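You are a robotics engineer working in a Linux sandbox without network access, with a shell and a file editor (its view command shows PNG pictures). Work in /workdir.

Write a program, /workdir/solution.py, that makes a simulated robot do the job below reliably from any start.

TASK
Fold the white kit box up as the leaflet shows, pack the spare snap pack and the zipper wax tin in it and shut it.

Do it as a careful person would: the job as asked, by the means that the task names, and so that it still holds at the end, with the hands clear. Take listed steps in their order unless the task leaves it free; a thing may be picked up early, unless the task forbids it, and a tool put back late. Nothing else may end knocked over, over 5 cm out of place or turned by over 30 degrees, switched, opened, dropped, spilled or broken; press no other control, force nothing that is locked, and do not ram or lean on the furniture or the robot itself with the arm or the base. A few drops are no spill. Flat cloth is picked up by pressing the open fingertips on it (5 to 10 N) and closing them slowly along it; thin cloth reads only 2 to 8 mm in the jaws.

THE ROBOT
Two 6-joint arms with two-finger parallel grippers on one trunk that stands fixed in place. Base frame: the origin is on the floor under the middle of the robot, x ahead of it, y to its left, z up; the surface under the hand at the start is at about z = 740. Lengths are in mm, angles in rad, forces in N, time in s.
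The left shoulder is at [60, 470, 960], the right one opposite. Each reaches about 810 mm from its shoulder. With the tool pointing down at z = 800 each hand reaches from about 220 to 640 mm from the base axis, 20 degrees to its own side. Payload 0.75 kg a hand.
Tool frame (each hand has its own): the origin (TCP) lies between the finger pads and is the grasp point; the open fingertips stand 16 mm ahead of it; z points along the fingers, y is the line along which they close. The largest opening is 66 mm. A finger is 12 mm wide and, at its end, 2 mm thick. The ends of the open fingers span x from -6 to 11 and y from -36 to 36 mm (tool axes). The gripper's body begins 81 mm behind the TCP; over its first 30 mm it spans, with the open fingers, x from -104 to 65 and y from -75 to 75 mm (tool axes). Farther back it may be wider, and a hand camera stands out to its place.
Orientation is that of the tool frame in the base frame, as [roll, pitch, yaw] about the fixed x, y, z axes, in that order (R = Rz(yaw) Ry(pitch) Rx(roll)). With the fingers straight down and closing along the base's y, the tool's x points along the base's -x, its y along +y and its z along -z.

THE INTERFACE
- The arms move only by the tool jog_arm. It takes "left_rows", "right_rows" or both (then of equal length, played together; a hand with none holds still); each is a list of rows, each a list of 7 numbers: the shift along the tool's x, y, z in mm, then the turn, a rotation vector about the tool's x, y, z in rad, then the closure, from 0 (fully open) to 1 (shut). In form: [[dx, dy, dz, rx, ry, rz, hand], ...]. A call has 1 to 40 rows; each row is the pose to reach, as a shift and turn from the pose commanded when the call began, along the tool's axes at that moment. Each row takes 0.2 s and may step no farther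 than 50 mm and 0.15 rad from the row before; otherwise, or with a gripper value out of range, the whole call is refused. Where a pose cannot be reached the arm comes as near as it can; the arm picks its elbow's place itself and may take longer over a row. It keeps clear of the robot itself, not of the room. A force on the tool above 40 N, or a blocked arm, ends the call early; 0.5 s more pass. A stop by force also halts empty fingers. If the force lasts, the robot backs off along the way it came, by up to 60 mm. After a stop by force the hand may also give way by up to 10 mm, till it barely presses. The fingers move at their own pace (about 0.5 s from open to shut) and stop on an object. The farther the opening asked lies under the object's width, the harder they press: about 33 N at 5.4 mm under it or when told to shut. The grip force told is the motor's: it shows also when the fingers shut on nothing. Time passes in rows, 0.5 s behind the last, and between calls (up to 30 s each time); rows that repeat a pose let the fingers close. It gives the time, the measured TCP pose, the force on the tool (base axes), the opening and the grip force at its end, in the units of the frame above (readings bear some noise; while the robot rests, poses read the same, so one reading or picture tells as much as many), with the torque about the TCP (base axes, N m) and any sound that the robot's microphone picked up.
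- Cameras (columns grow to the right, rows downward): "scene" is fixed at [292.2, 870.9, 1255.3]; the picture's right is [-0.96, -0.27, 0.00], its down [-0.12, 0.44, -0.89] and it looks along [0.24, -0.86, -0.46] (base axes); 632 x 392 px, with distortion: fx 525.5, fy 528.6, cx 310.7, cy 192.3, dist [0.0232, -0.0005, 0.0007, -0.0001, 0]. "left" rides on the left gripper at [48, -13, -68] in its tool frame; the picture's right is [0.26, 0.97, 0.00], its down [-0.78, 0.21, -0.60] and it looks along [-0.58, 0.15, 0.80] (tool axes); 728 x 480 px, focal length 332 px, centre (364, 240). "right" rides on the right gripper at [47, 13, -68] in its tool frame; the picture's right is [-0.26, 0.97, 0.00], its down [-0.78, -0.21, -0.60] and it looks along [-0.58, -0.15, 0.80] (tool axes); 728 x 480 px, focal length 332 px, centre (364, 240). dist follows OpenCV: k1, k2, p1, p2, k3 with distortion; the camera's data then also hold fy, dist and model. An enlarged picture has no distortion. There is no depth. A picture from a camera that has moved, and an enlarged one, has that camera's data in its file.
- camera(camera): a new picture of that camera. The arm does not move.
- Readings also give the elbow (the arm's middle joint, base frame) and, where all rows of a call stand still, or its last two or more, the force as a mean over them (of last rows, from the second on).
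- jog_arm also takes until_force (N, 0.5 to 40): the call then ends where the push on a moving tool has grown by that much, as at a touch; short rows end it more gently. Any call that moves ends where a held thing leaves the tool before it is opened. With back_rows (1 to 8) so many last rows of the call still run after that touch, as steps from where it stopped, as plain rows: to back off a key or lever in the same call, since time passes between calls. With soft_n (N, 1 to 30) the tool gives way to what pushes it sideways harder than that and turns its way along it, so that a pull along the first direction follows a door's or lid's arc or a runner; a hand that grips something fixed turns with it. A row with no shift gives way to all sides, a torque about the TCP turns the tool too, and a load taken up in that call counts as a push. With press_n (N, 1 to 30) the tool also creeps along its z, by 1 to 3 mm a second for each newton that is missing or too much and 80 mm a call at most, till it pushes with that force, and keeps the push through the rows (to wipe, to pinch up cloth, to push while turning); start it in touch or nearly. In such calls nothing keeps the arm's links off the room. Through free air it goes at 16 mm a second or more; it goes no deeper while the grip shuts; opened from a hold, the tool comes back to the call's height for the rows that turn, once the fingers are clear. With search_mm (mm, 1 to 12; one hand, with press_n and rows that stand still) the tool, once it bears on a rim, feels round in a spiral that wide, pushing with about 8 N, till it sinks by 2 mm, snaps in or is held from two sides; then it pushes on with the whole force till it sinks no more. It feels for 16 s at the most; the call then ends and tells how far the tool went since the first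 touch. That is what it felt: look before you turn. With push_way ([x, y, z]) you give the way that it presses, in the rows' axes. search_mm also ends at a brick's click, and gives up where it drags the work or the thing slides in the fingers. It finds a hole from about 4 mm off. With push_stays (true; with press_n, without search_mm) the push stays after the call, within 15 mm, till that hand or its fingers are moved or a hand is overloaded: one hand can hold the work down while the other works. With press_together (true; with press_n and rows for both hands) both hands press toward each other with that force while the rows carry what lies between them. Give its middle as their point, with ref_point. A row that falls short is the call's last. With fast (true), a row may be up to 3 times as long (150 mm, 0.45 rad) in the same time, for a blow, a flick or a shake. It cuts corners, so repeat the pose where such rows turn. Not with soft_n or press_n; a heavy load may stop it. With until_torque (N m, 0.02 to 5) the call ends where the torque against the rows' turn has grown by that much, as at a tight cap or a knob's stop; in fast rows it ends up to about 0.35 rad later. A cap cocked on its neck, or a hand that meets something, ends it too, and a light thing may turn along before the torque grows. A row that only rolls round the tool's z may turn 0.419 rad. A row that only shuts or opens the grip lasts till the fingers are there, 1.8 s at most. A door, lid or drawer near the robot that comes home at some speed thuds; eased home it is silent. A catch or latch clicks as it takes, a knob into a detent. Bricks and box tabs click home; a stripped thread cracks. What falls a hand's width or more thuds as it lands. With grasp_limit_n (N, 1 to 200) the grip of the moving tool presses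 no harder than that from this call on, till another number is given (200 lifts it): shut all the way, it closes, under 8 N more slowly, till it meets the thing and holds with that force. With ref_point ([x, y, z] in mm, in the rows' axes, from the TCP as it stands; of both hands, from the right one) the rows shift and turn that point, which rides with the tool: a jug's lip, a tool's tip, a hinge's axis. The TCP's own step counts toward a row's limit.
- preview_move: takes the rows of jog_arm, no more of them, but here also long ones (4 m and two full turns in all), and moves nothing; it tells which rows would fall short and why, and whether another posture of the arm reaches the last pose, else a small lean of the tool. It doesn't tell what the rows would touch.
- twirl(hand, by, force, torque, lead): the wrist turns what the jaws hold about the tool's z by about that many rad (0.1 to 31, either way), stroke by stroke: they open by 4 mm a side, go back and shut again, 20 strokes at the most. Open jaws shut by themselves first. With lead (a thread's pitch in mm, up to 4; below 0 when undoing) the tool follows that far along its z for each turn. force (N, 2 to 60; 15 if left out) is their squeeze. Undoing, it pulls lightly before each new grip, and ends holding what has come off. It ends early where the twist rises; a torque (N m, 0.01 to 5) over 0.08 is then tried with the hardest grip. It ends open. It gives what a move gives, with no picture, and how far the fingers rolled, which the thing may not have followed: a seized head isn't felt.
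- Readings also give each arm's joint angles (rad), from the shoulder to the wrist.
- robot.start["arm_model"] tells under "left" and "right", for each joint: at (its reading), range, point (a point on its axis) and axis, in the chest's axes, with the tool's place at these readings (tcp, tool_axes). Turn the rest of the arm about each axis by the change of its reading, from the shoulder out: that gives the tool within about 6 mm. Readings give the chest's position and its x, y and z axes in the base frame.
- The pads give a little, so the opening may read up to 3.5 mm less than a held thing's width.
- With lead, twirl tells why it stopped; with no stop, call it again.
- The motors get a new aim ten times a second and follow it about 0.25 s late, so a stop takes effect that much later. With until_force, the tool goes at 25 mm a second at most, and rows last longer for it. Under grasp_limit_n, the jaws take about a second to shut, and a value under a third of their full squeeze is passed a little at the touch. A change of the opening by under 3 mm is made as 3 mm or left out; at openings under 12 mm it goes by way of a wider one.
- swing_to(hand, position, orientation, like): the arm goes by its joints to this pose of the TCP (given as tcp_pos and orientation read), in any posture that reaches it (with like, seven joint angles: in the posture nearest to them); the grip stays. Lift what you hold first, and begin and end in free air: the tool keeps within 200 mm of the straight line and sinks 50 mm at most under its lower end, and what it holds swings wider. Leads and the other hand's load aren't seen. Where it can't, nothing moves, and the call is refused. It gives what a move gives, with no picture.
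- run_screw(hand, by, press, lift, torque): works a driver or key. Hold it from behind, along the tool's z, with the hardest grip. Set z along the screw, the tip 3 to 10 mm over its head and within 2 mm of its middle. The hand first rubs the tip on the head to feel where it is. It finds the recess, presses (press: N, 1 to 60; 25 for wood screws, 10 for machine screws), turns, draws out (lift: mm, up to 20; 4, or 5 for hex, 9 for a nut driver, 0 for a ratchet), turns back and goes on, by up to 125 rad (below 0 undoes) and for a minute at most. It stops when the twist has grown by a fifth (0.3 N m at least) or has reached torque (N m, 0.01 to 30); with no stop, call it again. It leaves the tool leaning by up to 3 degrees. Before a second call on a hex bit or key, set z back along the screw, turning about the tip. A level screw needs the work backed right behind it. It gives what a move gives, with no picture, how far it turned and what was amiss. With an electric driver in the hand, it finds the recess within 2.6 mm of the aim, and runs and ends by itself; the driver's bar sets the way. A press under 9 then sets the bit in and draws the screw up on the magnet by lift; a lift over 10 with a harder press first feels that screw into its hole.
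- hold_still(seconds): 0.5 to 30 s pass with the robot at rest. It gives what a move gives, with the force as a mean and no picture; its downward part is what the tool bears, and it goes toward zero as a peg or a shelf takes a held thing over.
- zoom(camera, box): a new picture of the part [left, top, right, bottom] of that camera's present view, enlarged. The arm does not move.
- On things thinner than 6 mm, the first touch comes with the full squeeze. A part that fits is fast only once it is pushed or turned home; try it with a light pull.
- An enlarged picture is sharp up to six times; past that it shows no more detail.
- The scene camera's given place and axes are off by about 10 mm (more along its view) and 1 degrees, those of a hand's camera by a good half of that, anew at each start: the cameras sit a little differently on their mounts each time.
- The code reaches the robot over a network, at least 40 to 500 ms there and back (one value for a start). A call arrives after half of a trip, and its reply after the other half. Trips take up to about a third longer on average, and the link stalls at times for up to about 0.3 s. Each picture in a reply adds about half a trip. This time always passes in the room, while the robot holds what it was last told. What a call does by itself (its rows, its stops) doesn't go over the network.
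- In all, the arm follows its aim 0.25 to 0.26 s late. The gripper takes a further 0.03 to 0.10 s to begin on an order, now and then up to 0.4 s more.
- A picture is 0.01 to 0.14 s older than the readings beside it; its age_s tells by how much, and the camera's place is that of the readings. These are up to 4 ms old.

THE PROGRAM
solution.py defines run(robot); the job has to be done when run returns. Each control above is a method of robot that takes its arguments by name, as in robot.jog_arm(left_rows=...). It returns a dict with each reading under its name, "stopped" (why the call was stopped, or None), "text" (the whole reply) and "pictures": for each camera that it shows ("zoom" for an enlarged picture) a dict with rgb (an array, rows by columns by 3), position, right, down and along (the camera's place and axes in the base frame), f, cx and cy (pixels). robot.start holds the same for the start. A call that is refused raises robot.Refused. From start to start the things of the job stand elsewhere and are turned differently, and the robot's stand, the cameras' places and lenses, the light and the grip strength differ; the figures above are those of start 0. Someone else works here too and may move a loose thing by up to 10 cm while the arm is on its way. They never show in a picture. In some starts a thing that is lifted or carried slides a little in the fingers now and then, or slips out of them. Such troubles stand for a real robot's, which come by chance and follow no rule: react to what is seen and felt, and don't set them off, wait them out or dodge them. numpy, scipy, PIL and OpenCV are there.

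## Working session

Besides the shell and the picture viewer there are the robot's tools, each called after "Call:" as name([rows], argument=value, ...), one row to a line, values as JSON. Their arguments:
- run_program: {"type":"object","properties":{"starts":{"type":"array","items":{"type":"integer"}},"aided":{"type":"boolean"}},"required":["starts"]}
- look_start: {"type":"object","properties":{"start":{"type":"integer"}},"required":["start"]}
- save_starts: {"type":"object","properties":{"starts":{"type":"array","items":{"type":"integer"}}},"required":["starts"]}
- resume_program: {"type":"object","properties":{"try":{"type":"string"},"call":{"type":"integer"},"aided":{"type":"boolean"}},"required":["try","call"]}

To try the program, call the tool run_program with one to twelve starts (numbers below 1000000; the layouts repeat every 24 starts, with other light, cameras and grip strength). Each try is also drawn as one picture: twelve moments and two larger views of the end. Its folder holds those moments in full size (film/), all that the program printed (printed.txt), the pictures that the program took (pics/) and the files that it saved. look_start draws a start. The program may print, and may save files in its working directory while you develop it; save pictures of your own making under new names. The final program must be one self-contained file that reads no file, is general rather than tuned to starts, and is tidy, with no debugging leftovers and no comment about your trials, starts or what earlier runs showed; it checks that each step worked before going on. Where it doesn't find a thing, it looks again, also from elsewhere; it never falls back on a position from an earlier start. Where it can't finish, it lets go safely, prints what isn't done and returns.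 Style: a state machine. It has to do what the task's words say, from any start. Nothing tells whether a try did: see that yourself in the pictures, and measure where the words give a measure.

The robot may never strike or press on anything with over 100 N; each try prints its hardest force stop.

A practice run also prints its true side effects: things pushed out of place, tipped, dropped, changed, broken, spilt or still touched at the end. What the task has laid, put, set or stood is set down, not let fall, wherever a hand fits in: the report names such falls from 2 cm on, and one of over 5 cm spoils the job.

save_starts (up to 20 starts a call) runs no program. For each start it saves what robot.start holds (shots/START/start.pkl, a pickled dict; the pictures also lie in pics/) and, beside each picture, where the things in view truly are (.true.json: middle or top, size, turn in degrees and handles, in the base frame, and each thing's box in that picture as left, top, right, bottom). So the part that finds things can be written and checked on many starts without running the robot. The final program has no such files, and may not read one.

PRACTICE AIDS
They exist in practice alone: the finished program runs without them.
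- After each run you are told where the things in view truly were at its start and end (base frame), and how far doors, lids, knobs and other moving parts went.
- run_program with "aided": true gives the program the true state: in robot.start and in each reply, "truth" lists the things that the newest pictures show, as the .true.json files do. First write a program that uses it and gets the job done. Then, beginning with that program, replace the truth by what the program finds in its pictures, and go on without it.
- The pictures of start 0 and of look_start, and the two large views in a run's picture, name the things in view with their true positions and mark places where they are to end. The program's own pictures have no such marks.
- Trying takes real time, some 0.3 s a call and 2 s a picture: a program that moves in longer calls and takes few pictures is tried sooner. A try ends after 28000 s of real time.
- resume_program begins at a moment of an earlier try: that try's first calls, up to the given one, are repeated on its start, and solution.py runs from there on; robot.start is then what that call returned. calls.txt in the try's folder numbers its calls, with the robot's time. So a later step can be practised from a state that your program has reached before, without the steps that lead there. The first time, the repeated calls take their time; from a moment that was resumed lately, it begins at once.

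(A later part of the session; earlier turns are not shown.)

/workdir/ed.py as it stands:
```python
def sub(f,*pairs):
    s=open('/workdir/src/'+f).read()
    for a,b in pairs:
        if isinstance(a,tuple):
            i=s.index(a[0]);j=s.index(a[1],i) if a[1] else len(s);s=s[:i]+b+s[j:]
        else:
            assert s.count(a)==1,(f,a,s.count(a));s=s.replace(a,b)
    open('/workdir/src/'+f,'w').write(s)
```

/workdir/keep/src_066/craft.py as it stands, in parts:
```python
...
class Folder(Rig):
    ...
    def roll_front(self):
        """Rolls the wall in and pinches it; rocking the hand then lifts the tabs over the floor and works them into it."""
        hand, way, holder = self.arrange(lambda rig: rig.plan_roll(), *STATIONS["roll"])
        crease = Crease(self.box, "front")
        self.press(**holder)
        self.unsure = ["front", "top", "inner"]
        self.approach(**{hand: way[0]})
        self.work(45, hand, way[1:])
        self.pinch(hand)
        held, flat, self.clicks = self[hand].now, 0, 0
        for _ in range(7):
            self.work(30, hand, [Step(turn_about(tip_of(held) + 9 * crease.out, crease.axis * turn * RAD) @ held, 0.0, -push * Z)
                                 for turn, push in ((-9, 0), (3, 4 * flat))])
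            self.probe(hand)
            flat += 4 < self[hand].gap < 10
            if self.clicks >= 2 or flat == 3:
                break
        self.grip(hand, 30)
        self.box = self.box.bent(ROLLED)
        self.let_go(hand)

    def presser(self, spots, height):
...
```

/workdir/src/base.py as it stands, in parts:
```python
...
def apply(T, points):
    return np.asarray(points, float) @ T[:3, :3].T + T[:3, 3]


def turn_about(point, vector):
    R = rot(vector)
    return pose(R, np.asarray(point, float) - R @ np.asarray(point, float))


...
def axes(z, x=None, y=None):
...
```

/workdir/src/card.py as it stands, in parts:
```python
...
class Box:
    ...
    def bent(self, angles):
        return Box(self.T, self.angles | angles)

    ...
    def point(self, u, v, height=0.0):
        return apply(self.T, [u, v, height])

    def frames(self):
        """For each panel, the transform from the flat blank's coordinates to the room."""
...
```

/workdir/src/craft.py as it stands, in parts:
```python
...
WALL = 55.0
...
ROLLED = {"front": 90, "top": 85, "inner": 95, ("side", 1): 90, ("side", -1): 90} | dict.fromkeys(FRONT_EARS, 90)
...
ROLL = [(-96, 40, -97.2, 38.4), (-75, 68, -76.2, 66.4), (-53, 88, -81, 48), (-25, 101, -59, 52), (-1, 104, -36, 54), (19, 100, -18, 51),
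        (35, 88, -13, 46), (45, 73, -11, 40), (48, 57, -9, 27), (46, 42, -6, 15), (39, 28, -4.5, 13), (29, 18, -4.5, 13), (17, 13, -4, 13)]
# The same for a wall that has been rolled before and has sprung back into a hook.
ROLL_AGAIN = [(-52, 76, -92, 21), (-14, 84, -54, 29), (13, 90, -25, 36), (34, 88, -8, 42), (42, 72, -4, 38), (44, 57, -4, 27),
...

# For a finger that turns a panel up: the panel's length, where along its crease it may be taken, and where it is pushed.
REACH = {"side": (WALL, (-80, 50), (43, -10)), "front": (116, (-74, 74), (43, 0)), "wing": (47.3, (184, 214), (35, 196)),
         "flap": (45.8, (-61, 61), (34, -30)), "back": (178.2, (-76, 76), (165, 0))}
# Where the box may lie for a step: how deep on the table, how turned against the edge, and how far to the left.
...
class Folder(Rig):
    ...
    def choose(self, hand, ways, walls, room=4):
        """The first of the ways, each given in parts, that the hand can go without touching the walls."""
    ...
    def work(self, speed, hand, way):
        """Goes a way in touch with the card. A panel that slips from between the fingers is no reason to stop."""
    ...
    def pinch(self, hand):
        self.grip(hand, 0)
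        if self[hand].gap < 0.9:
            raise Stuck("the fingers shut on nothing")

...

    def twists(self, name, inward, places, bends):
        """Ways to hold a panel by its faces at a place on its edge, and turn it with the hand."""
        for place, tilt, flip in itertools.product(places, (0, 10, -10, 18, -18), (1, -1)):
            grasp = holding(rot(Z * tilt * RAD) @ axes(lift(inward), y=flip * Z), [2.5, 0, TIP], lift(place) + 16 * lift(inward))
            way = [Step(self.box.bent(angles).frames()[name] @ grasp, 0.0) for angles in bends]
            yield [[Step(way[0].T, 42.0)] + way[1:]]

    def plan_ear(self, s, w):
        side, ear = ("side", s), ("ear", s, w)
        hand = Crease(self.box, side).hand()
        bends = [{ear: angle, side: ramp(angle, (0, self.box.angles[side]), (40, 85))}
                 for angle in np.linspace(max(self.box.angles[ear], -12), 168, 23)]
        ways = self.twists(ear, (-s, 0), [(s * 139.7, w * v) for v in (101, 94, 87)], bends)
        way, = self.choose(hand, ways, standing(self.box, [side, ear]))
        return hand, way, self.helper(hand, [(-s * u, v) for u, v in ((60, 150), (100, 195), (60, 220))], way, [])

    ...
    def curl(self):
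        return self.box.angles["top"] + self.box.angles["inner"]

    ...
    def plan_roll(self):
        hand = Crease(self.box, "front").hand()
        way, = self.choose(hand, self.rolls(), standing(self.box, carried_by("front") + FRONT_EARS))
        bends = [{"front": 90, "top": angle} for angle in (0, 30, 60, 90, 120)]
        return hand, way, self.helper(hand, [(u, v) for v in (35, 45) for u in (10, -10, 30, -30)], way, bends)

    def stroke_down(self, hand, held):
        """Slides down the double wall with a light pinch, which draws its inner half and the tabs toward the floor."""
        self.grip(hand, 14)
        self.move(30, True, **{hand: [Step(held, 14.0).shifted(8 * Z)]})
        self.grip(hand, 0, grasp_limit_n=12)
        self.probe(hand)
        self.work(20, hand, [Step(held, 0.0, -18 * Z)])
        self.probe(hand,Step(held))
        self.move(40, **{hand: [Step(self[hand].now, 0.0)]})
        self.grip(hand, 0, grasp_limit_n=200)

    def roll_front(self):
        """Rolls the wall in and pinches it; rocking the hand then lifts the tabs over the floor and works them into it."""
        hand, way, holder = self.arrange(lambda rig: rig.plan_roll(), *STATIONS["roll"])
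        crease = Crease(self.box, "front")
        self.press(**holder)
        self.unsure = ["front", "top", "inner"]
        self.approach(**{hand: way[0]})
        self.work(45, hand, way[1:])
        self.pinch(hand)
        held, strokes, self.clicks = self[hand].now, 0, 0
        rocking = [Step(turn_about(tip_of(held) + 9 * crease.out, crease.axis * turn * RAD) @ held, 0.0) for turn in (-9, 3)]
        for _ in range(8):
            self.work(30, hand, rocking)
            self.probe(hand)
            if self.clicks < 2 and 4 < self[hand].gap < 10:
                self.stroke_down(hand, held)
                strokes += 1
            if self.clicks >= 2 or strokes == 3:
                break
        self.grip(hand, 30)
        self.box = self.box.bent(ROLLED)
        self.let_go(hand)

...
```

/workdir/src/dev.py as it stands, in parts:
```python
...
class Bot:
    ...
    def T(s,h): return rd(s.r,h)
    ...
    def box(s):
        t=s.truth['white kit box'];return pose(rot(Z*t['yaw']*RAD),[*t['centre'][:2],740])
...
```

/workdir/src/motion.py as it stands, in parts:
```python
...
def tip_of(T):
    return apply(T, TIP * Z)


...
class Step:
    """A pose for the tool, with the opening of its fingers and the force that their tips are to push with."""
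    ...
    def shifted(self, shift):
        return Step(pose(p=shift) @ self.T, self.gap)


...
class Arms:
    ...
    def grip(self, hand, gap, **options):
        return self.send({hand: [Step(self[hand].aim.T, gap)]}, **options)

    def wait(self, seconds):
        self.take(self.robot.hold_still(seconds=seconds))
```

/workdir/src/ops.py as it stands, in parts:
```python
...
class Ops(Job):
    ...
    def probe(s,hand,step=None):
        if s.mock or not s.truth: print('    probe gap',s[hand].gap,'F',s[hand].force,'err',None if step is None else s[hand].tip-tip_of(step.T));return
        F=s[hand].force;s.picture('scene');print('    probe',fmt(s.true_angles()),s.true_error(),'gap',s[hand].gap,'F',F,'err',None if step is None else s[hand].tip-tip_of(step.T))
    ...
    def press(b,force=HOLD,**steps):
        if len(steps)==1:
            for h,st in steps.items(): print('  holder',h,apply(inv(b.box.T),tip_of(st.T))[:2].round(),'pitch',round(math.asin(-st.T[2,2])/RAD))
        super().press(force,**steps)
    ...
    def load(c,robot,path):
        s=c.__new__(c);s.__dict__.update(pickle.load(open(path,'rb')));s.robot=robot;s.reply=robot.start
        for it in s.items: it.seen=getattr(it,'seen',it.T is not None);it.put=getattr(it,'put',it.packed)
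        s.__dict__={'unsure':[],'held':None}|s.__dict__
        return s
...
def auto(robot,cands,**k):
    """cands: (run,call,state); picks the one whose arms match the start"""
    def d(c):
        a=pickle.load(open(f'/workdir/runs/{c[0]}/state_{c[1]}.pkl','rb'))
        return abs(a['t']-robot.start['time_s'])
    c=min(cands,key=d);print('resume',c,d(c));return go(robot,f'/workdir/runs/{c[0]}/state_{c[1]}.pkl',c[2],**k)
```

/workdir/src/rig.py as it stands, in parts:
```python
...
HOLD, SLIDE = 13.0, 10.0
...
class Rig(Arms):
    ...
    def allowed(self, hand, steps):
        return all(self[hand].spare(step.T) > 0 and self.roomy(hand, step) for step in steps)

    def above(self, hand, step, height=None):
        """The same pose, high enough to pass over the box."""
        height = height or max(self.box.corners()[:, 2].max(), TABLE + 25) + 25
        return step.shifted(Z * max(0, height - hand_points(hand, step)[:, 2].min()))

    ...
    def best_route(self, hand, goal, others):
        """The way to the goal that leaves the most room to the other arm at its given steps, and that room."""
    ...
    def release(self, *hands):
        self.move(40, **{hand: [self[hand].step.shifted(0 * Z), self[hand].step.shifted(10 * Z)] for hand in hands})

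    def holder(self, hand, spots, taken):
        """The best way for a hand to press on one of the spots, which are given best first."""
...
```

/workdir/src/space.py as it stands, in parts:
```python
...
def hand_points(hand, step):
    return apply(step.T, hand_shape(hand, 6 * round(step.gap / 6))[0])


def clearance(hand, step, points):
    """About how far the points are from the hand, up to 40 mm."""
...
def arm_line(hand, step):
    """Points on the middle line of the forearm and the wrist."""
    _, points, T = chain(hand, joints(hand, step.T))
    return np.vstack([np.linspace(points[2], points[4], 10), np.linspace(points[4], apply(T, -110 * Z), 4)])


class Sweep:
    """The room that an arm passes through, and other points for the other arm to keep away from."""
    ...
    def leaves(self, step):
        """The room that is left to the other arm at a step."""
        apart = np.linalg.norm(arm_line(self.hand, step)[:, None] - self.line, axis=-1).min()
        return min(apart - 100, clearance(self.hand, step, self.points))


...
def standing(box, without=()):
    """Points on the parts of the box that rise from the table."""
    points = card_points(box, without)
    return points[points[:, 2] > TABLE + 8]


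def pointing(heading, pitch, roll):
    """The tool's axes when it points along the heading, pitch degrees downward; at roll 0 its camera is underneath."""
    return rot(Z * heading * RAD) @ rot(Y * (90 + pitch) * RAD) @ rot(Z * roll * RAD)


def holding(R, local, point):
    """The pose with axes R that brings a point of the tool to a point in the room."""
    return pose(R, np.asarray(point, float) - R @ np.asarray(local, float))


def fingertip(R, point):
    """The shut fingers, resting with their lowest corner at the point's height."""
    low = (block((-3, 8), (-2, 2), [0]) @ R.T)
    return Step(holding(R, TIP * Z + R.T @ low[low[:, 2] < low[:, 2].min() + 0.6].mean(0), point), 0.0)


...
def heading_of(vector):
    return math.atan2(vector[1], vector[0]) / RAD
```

```bash
cd /workdir && cat > e.py <<'E'
from ed import sub
sub('craft.py',
(('    def twists(self, name','    def plan_ear'),'''    def twists(self, ear, bends):
        """Ways to hold an ear by its faces, far enough from its crease for a finger to fit into the fold, and turn it."""
        _, s, w = ear
        for tilt, flip in itertools.product((0, 10, -10, 14, -14), (1, -1)):
            grasp = holding(rot(Z * tilt * RAD) @ axes(-s * X, y=flip * Z), [2.5, 0, TIP], [s * 123.7, w * 101, 0])
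            way = [Step(self.box.bent(angles).frames()[ear] @ grasp, 0.0) for angles in bends]
            yield [[Step(way[0].T, 42.0)] + way[1:]]

'''),
('''        ways = self.twists(ear, (-s, 0), [(s * 139.7, w * v) for v in (101, 94, 87)], bends)
        way, = self.choose(hand, ways, standing''','''        way, = self.choose(hand, self.twists(ear, bends), standing'''),
(('    def stroke_down','    def roll_front'),'''    def bear_on_wall(self, hand):
        """While one hand keeps the double wall loosely upright, the other presses its top down."""
        spots = [self.box.point(u, -66, WALL - 1) for u in (55, -55, 68, -68)]
        goal = self.holder(OTHER[hand], spots, Sweep(hand, [self[hand].step]))
        self.release(OTHER[hand])
        self.grip(hand, 13)
        self.press(HOLD, **{OTHER[hand]: goal})
        self.probe(OTHER[hand],goal)
        self.wait(2)

'''),
(('        held, strokes, self.clicks','        self.grip(hand, 30)\n'),'''        held, flat, self.clicks = self[hand].now, 0, 0
        rocking = [Step(turn_about(tip_of(held) + 9 * crease.out, crease.axis * turn * RAD) @ held, 0.0) for turn in (-9, 3)]
        for _ in range(7):
            self.work(30, hand, rocking)
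            self.probe(hand)
            flat += 4 < self[hand].gap < 10
            if self.clicks >= 2 or flat == 3:
                break
        if flat and self.clicks < 2:
            self.bear_on_wall(hand)
            self.probe(hand)
'''))
E
python e.py; cat > solution.py <<'E'
import sys; sys.path.insert(0,'/workdir/src')
from ops import *
def run(robot):
    auto(robot,[('066_start46',306,'roll')],cap=375,stop='wings')
E
cat > t36.py <<'E'
from plan import *
b=Ops.load(type('R',(),{'start':{}}),'runs/066_start46/state_306.pkl')
hand,way,h=b.plan_roll();b.box=b.box.bent(ROLLED)
spots = [b.box.point(u, -66, WALL - 1) for u in (55, -55, 68, -68)]
taken=Sweep(hand,[Step(way[-1].T,12.)])
g=b.holder(OTHER[hand], spots, taken);print(apply(inv(b.box.T),tip_of(g.T)),(b.box.T[:3,:3].T@g.T[:3,:3]).round(2).tolist(),taken.leaves(g),taken.leaves(b.above('left',g)),clearance('left',g,standing(b.box,['front','top','inner'])))
print(b.best_route('left',b.above('left',g),[Step(way[-1].T,12.)])[0])
E
python t36.py
```

```text
Traceback (most recent call last):
  File "/workdir/t36.py", line 6, in <module>
    g=b.holder(OTHER[hand], spots, taken);print(apply(inv(b.box.T),tip_of(g.T)),(b.box.T[:3,:3].T@g.T[:3,:3]).round(2).tolist(),taken.leaves(g),taken.leaves(b.above('left',g)),clearance('left',g,standing(b.box,['front','top','inner'])))
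  File "/workdir/src/rig.py", line 297, in holder
    raise Stuck("no room for the holding hand")
base.Stuck: no room for the holding hand
```

```bash
cd /workdir && cat > t36.py <<'E'
from plan import *
b=Ops.load(type('R',(),{'start':{}}),'runs/066_start46/state_306.pkl')
hand,way,h=b.plan_roll();b.box=b.box.bent(ROLLED)
W=Step(way[-1].T,12.);print((b.box.T[:3,:3].T@W.T[:3,:3]).round(2).tolist())
for du in (0,-40,40):
  W2=W.shifted(du*b.box.T[:3,0]);taken=Sweep(hand,[W2])
  res=[]
  for u,turn,pitch,roll in itertools.product((55,-55,75,-75),(0,-15,15,-30,30),(66,58,50,42,34,26),(0,90,-90,180)):
    spot=b.box.point(u,-66,54);st=fingertip(pointing(heading_of(spot-SHOULDER['left'])+turn,pitch,roll),spot)
    if b.allowed('left',[st,st.shifted(30*Z)]):
        apart=np.linalg.norm(arm_line('left',st)[:,None]-taken.line,axis=-1).min()
        res.append((round(taken.leaves(st)),round(apart),round(clearance('left',st,taken.points)),round(clearance('left',st,standing(b.box,['front','top','inner']+FRONT_EARS))),u,turn,pitch,roll))
  print(du,sorted(res,reverse=True)[:8])
E
python t36.py
```

```text
[[-1.0, 0.0, 0.0], [0.0, 1.0, 0.0], [-0.0, 0.0, -1.0]]
0 [(0, 122, 0, -6, -55, -30, 26, -90), (-4, 115, -4, -8, 55, -30, 26, 90), (-4, 106, -4, -3, 55, -30, 34, -90), (-5, 126, -5, 2, -75, -15, 42, -90), (-5, 121, -5, -6, 75, -30, 26, 90), (-5, 114, -5, -2, 75, -30, 34, -90), (-5, 105, -5, 4, 75, -30, 42, -90), (-6, 96, -6, 0, 75, -15, 34, -90)]
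-40 [(10, 146, 10, -6, 75, -30, 26, -90), (3, 142, 3, 2, 75, -30, 26, 0), (3, 139, 3, -2, 75, -30, 34, -90), (0, 136, 0, -1, 75, -30, 34, 180), (0, 123, 0, -4, 75, -15, 26, -90), (-1, 134, -1, 5, 75, -30, 34, 0), (-1, 127, -1, -3, 55, -30, 34, -90), (-1, 116, -1, 0, 75, -15, 34, -90)]
40 [(21, 143, 21, 4, -75, 0, 66, -90), (20, 147, 20, 4, -75, 0, 66, 90), (18, 141, 18, 5, -75, 0, 66, 0), (16, 160, 16, 3, -75, -15, 42, 180), (16, 157, 16, 3, -75, -15, 42, 0), (15, 145, 15, 3, -75, -15, 58, 90), (15, 143, 15, 3, -75, -30, 42, 90), (15, 142, 15, 18, -55, 30, 66, 90)]
```

```bash
cd /workdir && cat > e.py <<'E'
from ed import sub
sub('craft.py',
(('    def bear_on_wall','    def roll_front'),''),
('''        if flat and self.clicks < 2:
            self.bear_on_wall(hand)
            self.probe(hand)
''',''),
(('# The same for a wall that has been rolled before','\n\n# For a finger that turns'),
'''# The same for a wall that has sprung back into a hook: the upper finger first bears on its ridge, to set the crease there.
ONTO_RIDGE = [(-52, 76, -92, 21), (-14, 84, -54, 29), (4, 82, -22, 30), (15, 68, -3, 26), (14, 55, -2.5, 22)]
ROLL_AGAIN = ONTO_RIDGE + [(22, 66, -4, 27), (34, 56, -4, 25), (38, 42, -4, 16), (36, 28, -4.5, 13)] + ROLL[-2:]
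'''),
('''        self.work(45, hand, way[1:])
        self.pinch(hand)
''','''        if self.curl() > 45:
            *onto, ridge = way[1:len(ONTO_RIDGE)]
            self.work(45, hand, onto + [ridge]);self.probe(hand,ridge)
            self.work(45, hand, [Step(ridge.T, ridge.gap, -18 * Z - 3 * crease.out)]);self.probe(hand,ridge)
            self.wait(4)
            self.probe(hand,ridge)
            way = way[len(ONTO_RIDGE) - 1:]
        self.work(45, hand, way[1:])
        self.pinch(hand)
'''))
E
python e.py; cat > t36.py <<'E'
from plan import *
b=Ops.load(type('R',(),{'start':{}}),'runs/066_start46/state_336.pkl')
hand,way,h=b.plan_roll();print([round(hand_points(hand,w)[:,2].min()-740) for w in way])
E
python t36.py
```

```text
[22, 30, 31, 15, 14, 29, 25, 17, 14, 14, 14]
```

```bash
cd /workdir && cat solution.py && wc -l src/*.py && ls keep && ls runs | tail -5
```

```text
import sys; sys.path.insert(0,'/workdir/src')
from ops import *
def run(robot):
    auto(robot,[('066_start46',306,'roll')],cap=375,stop='wings')
    71 src/base.py
    58 src/calib.py
   131 src/card.py
   328 src/craft.py
    86 src/dev.py
    27 src/dev2.py
    40 src/dev3.py
    42 src/hand0.py
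   155 src/job.py
    32 src/kin0.py
   216 src/motion.py
   120 src/ops.py
   257 src/pack.py
   374 src/rig.py
    76 src/room.py
   276 src/sight.py
   114 src/space.py
    74 src/things.py
  2477 total
src_057
src_059
src_060
src_061
src_065
src_066
066_start46
066_start47
066_start5015
067_start46
068_start46
```

```bash
cd /workdir && cat src/craft.py
```

```text
from rig import *
# ---8<---
# ---------------------------------------------------------------- folding

WALL = 55.0
LID_END = 244.9
SET = 0.6
FRONT_EARS = [("ear", s, -1) for s in (1, -1)]
ROLLED = {"front": 90, "top": 85, "inner": 95, ("side", 1): 90, ("side", -1): 90} | dict.fromkeys(FRONT_EARS, 90)
SWINGS = (0, 10, -10, 20, -20, 30, -30)
# Where the upper and the lower fingertip go to roll the front wall: how far in from its foot, and how high.
ROLL = [(-96, 40, -97.2, 38.4), (-75, 68, -76.2, 66.4), (-53, 88, -81, 48), (-25, 101, -59, 52), (-1, 104, -36, 54), (19, 100, -18, 51),
        (35, 88, -13, 46), (45, 73, -11, 40), (48, 57, -9, 27), (46, 42, -6, 15), (39, 28, -4.5, 13), (29, 18, -4.5, 13), (17, 13, -4, 13)]
# The same for a wall that has sprung back into a hook: the upper finger first bears on its ridge, to set the crease there.
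ONTO_RIDGE = [(-52, 76, -92, 21), (-14, 84, -54, 29), (4, 82, -22, 30), (15, 68, -3, 26), (14, 55, -2.5, 22)]
ROLL_AGAIN = ONTO_RIDGE + [(22, 66, -4, 27), (34, 56, -4, 25), (38, 42, -4, 16), (36, 28, -4.5, 13)] + ROLL[-2:]


# For a finger that turns a panel up: the panel's length, where along its crease it may be taken, and where it is pushed.
REACH = {"side": (WALL, (-80, 50), (43, -10)), "front": (116, (-74, 74), (43, 0)), "wing": (47.3, (184, 214), (35, 196)),
         "flap": (45.8, (-61, 61), (34, -30)), "back": (178.2, (-76, 76), (165, 0))}
# Where the box may lie for a step: how deep on the table, how turned against the edge, and how far to the left.
STATIONS = {"side": ((52, 46, 58, 40), (-90, -95, -85), (50, 20, 80)),
            "front": ((56, 50, 64, 44), (-8, -12, -4), (20, 0, 50, -20, 80)),
            "roll": ((60, 75, 50), (-8, -12, -4), (20, 0, 50, -20, 80)),
            "wing": ((180, 186, 174), (90, 95, 85), (0, 30, -30, 60)),
            "flap": ((122, 116, 104, 92), (20, 16, 12), (-50, -20, -80, 10)),
            "back": ((116, 122, 104, 92, 80), (20, 16, 12, 8), (-50, -20, -80, 10)),
            "lid": ((120, 100, 150), (10, 20, 0, -15), (0, -40, 40, 80))}


def holding_spots(name):
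    """Where a finger may hold the card down while the panel is turned up, the best places first."""
    if name == "flap":
        return [(u, v) for v in (168, 156) for u in (35, 50, 20)]
    if kind(name) == "wing":
        return [(-name[1] * u, v) for u in (10, 30, 50) for v in (160, 148)]
    if kind(name) == "side":
        return [(-name[1] * u, v) for u in (22, 0) for v in (12, -12, 35)]
    spots = itertools.product((-45, -22, 0, 22, 45), (-35, -12, 12, 35))
    return sorted(spots, key=lambda spot: (name == "front") * abs(spot[1] - 25) + 0.2 * math.hypot(*spot))


def ramp(x, *pairs):
    return float(np.interp(x, *zip(*pairs)))


class Crease:
    """A level crease. Points are given from a place on it: so far out from it, and so high above it."""

    def __init__(self, box, name, along=0.0):
        parent, point, axis, _ = PANELS[name]
        T = box.frames()[parent]
        self.axis = T[:3, :2] @ axis
        self.out = np.cross(Z, self.axis)
        self.along = T[:3, :2] @ np.abs(axis)
        self.centre = apply(T, lift(point)) + along * self.along

    def at(self, out, height, along=0.0):
        return self.centre + out * self.out + height * Z + along * self.along

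    def around(self, radius, angle, behind=2.5, along=0.0):
        """A point behind the panel when that stands at the angle."""
        cosine, sine = math.cos(angle * RAD), math.sin(angle * RAD)
        return self.at(radius * cosine + behind * sine, radius * sine - behind * cosine, along)

    def facing(self, pitch, swing, flip):
        """The tool's axes with the fingers' faces along the crease, pointing down across it and by swing along it."""
        return pointing(heading_of(-self.out), pitch, flip) @ rot(Y * swing * RAD)

    def hand(self):
        """The hand on whose side the panel lies."""
        return "left" if self.out[1] > 0 else "right"


class Folder(Rig):
    """Folds the creases of the box, one hand holding it down while the other works."""

    # -- placing the box for a step

    def station(self, depth, turn, across=0.0):
        """The box with its middle so deep on the table, turned against the edge, and so far to the left."""
        middle = self.table_point(depth, across)[:2]
        return self.kept_on_table(Box.at(*middle, heading_of(self.room.inward) + turn, self.box.angles))

    def stations(self, depths, turns, acrosses):
        """All such places, those that are made of the first of each list first."""
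        ranked = sorted(itertools.product(*map(enumerate, (depths, turns, acrosses))), key=lambda picks: sum(k for k, _ in picks))
        return (self.station(*(value for _, value in picks)) for picks in ranked)

    def imagine(self, box, plan):
        """What plan gives with the box lying so, or None if it finds no way."""
        trial = copy.copy(self)
        trial.box = box
        try:
            return plan(trial)
        except Stuck:
            return None

    def arrange(self, plan, *places):
        """Gives what plan makes of the box, after moving the box to one of the places if that is needed."""
        for _ in range(8):
            if found := self.imagine(self.box, plan):
                return found
            others = (box for box in self.stations(*places) if np.abs(box.corners() - self.box.corners()).max() > 10)
            goal = next((box for box in others if self.imagine(box, plan)), None)
            if goal is None:
                raise Stuck("there is no place on the table where the hands have room for it")
            if max(self.box.angles["side", s] for s in (-1, 1)) > 60:
                self.carry(goal)
            else:
                self.slide(goal)
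            self.look()
        raise Stuck("the box does not get to where the hands need it")

    def drags(self, path):
        """Ways to pinch a standing wall and take the box along the path, each with how good it is."""
        walls = [((s * 86.5, v), (1, 0), [("side", s)])
                 for v in (0, 25, -25) for s in (1, -1) if self.box.angles["side", s] > 60]
        if self.box.angles["inner"] > 80:
            walls = [((u, -63.3), (0, 1), carried_by("front") + FRONT_EARS) for u in (0, 35, -35)] + walls
        for (k, (spot, normal, names)), hand, tilt, flip in itertools.product(
                enumerate(walls), HANDS, (0, 15, -15, 30, -30), (90, -90)):
            grasp = holding(rot(lift(normal) * tilt * RAD) @ pointing(heading_of(normal), 90, flip), [2.5, 0, TIP], lift(spot, 27))
            way = [Step(box.T @ grasp, 0.0) for box in path]
            way = [Step(way[0].T, 44.0)] + way + [Step(way[-1].T, 30.0)]
            spare = min(self[hand].spare(step.T) for step in way)
            turns = np.abs(np.diff([joints(hand, step.T) for step in way], axis=0)).max()
            if turns < 0.5 and self.allowed(hand, way + [self.above(hand, way[0]), self.above(hand, way[-1])]):
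                if clearance(hand, way[0], standing(self.box, names)) > 4:
                    yield min(spare, 0.3) - abs(tilt) / 150 - k / 100, hand, way

    def carry(self, goal):
        """Drags the box by a wall toward the goal, as far as one hand can take it."""
        path = self.slide_path(goal)
        while not (options := list(self.drags(path))):
            if len(path) <= 2:
                raise Stuck("no hand can take the box there")
            path = path[:max(2, len(path) * 3 // 4)]
        _, hand, way = max(options, key=lambda option: option[0])
        self.approach(**{hand: way[0]})
        self.pinch(hand)
        self.place(90, **{hand: [step.shifted(3 * Z) for step in way[1:-1]] + [way[-2].shifted(Z)]})
        self.box = Box(self[hand].now @ inv(way[0].T) @ self.box.T, self.box.angles).level()
        self.grip(hand, way[-1].gap)
        self.park(hand)

    # -- one hand holds, the other works

    def choose(self, hand, ways, walls, room=4):
        """The first of the ways, each given in parts, that the hand can go without touching the walls."""
        for parts in ways:
            way = sum(parts, [])
            if self.allowed(hand, way + [self.above(hand, way[0]), self.above(hand, way[-1])]):
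                if all(clearance(hand, step, walls) > room for step in way):
                    return parts
        raise Stuck(f"the {hand} hand finds no room")

    def helper(self, worker, spots, way, bends, height=2 * HALF_CARD):
        """How the other hand can hold the box down, out of the way of the worker and of the panels as they move."""
        walls = np.vstack([standing(self.box.bent(angles)) for angles in [{}] + bends])
        taken = Sweep(worker, [self.above(worker, way[0])] + way + [self.above(worker, way[-1])], walls[walls[:, 2] > TABLE + height + 1])
        return {OTHER[worker]: self.holder(OTHER[worker], [self.box.point(u, v, height) for u, v in spots], taken)}

    def work(self, speed, hand, way):
        """Goes a way in touch with the card. A panel that slips from between the fingers is no reason to stop."""
        for _ in range(4):
            if self.move(speed, **{hand: way}):
                return
            if "left the tool" not in self.reply["text"]:
                break
            way = way[np.argmin([np.linalg.norm(tip_of(step.T) - self[hand].tip) for step in way]):]
        raise Stuck("a finger was stopped")

    def pinch(self, hand):
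        self.grip(hand, 0)
        if self[hand].gap < 0.9:
            raise Stuck("the fingers shut on nothing")

    def let_go(self, hand):
        """Lifts the working hand and then the holding one, and takes both out of view."""
        self.rise(hand)
        self.release(OTHER[hand])
        self.park(hand)
        self.park(OTHER[hand])

    def scoops(self, crease, length, span):
        """Places along a panel's edge where it overhangs the table, with points that lead a finger under it there."""
        slope = self.room.inward @ crease.along[:2]
        for overhang in (22, 18, 15, 30):
            along = -(self.room.depth(crease.at(length - 6, 0)) + overhang) / math.copysign(max(abs(slope), 0.1), slope)
            if span[0] < along < span[1] and abs(slope) > 0.5:
                yield along, [crease.at(length + out, height, along) for out, height in ((38, 16), (12, -6), (1, -6), (-7, -3))]

    # -- turning a panel up with one finger

    def shovels(self, name, top):
        """Ways for a finger to get behind a panel, to turn it up to an angle, and to let it spring back."""
        crease, now = Crease(self.box, name), self.box.angles[name]
        length, span, (radius, middle) = REACH[kind(name)]
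        starts = list(self.scoops(crease, length, span)) if now < 25 else [(middle, [])]
        angles = np.linspace(8 if now < 25 else now - 20, top, round(top / 7))
        for swing, pitch, (along, entry), flip in itertools.product(SWINGS, (46, 54), starts, (90, -90)):
            arc = [crease.around(ramp(angle, (30, length - 12), (60, radius)), angle,
                                 ramp(angle, (10, 4), (40, 2.5)), ramp(angle, (25, along), (70, middle))) for angle in angles]
            back = [point for point, angle in zip(arc, angles) if angle > min(SET * (top - 10) - 18, 70)][::-1]
            parts = entry or [arc[0] + 25 * crease.out], arc, back + [back[-1] + 25 * crease.out + 10 * Z]
            yield [[blade(crease.facing(pitch, swing, flip), point, crease.out) for point in part] for part in parts]

    def plan_lift(self, name, top):
        hand = Crease(self.box, name).hand()
        parts = self.choose(hand, self.shovels(name, top), standing(self.box, carried_by(name) + FRONT_EARS * (name == "front")))
        bends = [{name: angle} for angle in np.linspace(0, top, 8)]
        swept = np.vstack([standing(self.box.bent(angles)) for angles in bends])
        if ((swept[:, 0] < STAND[0] - 12) & (swept[:, 2] > TABLE + 30) & (swept[:, 2] < STAND[1])).any():
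            raise Stuck("the card would meet the robot's stand")
        return hand, parts, self.helper(hand, holding_spots(name), sum(parts, []), bends)

    def turn_up(self, name, top, seconds, rest):
        """Bends a panel to an angle and keeps it there for a while, so that the crease sets at about rest."""
        hand, (entry, arc, back), holder = self.arrange(lambda rig: rig.plan_lift(name, top), *STATIONS[kind(name)])
        self.press(**holder)
        self.unsure = carried_by(name) if kind(name) == "side" else [name]
        self.approach(**{hand: entry[0]})
        self.work(30, hand, entry[1:] + arc[:1])
        self.work(60, hand, arc[1:])
        self.wait(seconds)
        self.probe(hand, arc[-1])
        self.move(80, True, **{hand: back})
        # A side that is bent so far forces its ears back against the front and the back wall.
        self.box = self.box.bent(dict.fromkeys(self.unsure, -18) | {name: rest})
        self.let_go(hand)

    # -- the ears

    def twists(self, ear, bends):
        """Ways to hold an ear by its faces, far enough from its crease for a finger to fit into the fold, and turn it."""
        _, s, w = ear
        for tilt, flip in itertools.product((0, 10, -10, 14, -14), (1, -1)):
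            grasp = holding(rot(Z * tilt * RAD) @ axes(-s * X, y=flip * Z), [2.5, 0, TIP], [s * 123.7, w * 101, 0])
            way = [Step(self.box.bent(angles).frames()[ear] @ grasp, 0.0) for angles in bends]
            yield [[Step(way[0].T, 42.0)] + way[1:]]

    def plan_ear(self, s, w):
        side, ear = ("side", s), ("ear", s, w)
        hand = Crease(self.box, side).hand()
        bends = [{ear: angle, side: ramp(angle, (0, self.box.angles[side]), (40, 85))}
                 for angle in np.linspace(max(self.box.angles[ear], -12), 168, 23)]
        way, = self.choose(hand, self.twists(ear, bends), standing(self.box, [side, ear]))
        return hand, way, self.helper(hand, [(-s * u, v) for u, v in ((60, 150), (100, 195), (60, 220))], way, [])

    def fold_ear(self, s, w):
        turns = [-90 + s * turn for turn in (8, 14, 2)]
        hand, way, holder = self.arrange(lambda rig: rig.plan_ear(s, w), (55, 45), turns, (40, 10, 70))
        self.press(**holder)
        self.unsure = [("ear", s, w), ("side", s)]
        self.approach(**{hand: way[0]})
        self.pinch(hand)
        self.work(90, hand, way[1:])
        self.wait(5)
        self.work(90, hand, way[:12:-1])
        self.grip(hand, 24)
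        self.box = self.box.bent({("ear", s, w): 92, ("side", s): 86})
        self.let_go(hand)

    # -- the front wall and its roll

    def curl(self):
        return self.box.angles["top"] + self.box.angles["inner"]

    def rolls(self):
        """Ways for one finger to roll the front wall's upper part in, while the other backs the wall."""
        crease, places = Crease(self.box, "front"), ROLL_AGAIN if self.curl() > 45 else ROLL
        for swing, flip in itertools.product(SWINGS, (90, -90)):
            yield [[blade(crease.facing(math.atan2(a - c, b - d) / RAD, swing, flip), crease.at(-a, b), -crease.out,
                          max(0, math.hypot(a - c, b - d) - 2)) for a, b, c, d in places]]

    def plan_roll(self):
        hand = Crease(self.box, "front").hand()
        way, = self.choose(hand, self.rolls(), standing(self.box, carried_by("front") + FRONT_EARS))
        bends = [{"front": 90, "top": angle} for angle in (0, 30, 60, 90, 120)]
        return hand, way, self.helper(hand, [(u, v) for v in (35, 45) for u in (10, -10, 30, -30)], way, bends)

    def roll_front(self):
        """Rolls the wall in and pinches it; rocking the hand then lifts the tabs over the floor and works them into it."""
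        hand, way, holder = self.arrange(lambda rig: rig.plan_roll(), *STATIONS["roll"])
        crease = Crease(self.box, "front")
        self.press(**holder)
        self.unsure = ["front", "top", "inner"]
        self.approach(**{hand: way[0]})
        if self.curl() > 45:
            *onto, ridge = way[1:len(ONTO_RIDGE)]
            self.work(45, hand, onto + [ridge]);self.probe(hand,ridge)
            self.work(45, hand, [Step(ridge.T, ridge.gap, -18 * Z - 3 * crease.out)]);self.probe(hand,ridge)
            self.wait(4)
            self.probe(hand,ridge)
            way = way[len(ONTO_RIDGE) - 1:]
        self.work(45, hand, way[1:])
        self.pinch(hand)
        held, flat, self.clicks = self[hand].now, 0, 0
        rocking = [Step(turn_about(tip_of(held) + 9 * crease.out, crease.axis * turn * RAD) @ held, 0.0) for turn in (-9, 3)]
        for _ in range(7):
            self.work(30, hand, rocking)
            self.probe(hand)
            flat += 4 < self[hand].gap < 10
            if self.clicks >= 2 or flat == 3:
                break
        self.grip(hand, 30)
        self.box = self.box.bent(ROLLED)
        self.let_go(hand)

    def presser(self, spots, height):
        """A hand and a pose for it to press on one of the spots of the box from above."""
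        for spot, pitch, hand, turn in itertools.product(spots, (90, 80, 70), HANDS, (90, -90, 0, 180)):
            point = self.box.point(*spot, height)
            lean = rot(np.cross(unit(point - SHOULDER[hand]), Z) * (90 - pitch) * RAD)
            step = fingertip(lean @ pointing(self.box.yaw + turn, 90, 0), point)
            if self.allowed(hand, [step, step.shifted(50 * Z)]) and clearance(hand, step.shifted(8 * Z), standing(self.box)) > 4:
                return {hand: step}
        raise Stuck("no hand can press there")

    def lock_tabs(self, across):
        """Presses on the rolled wall, so that its tabs click into the floor."""
        goal = self.presser([(across, -62.5)], WALL + 3)
        self.press(14, **goal)
        self.wait(0.5)
        self.release(*goal)
        self.park(*goal)
```

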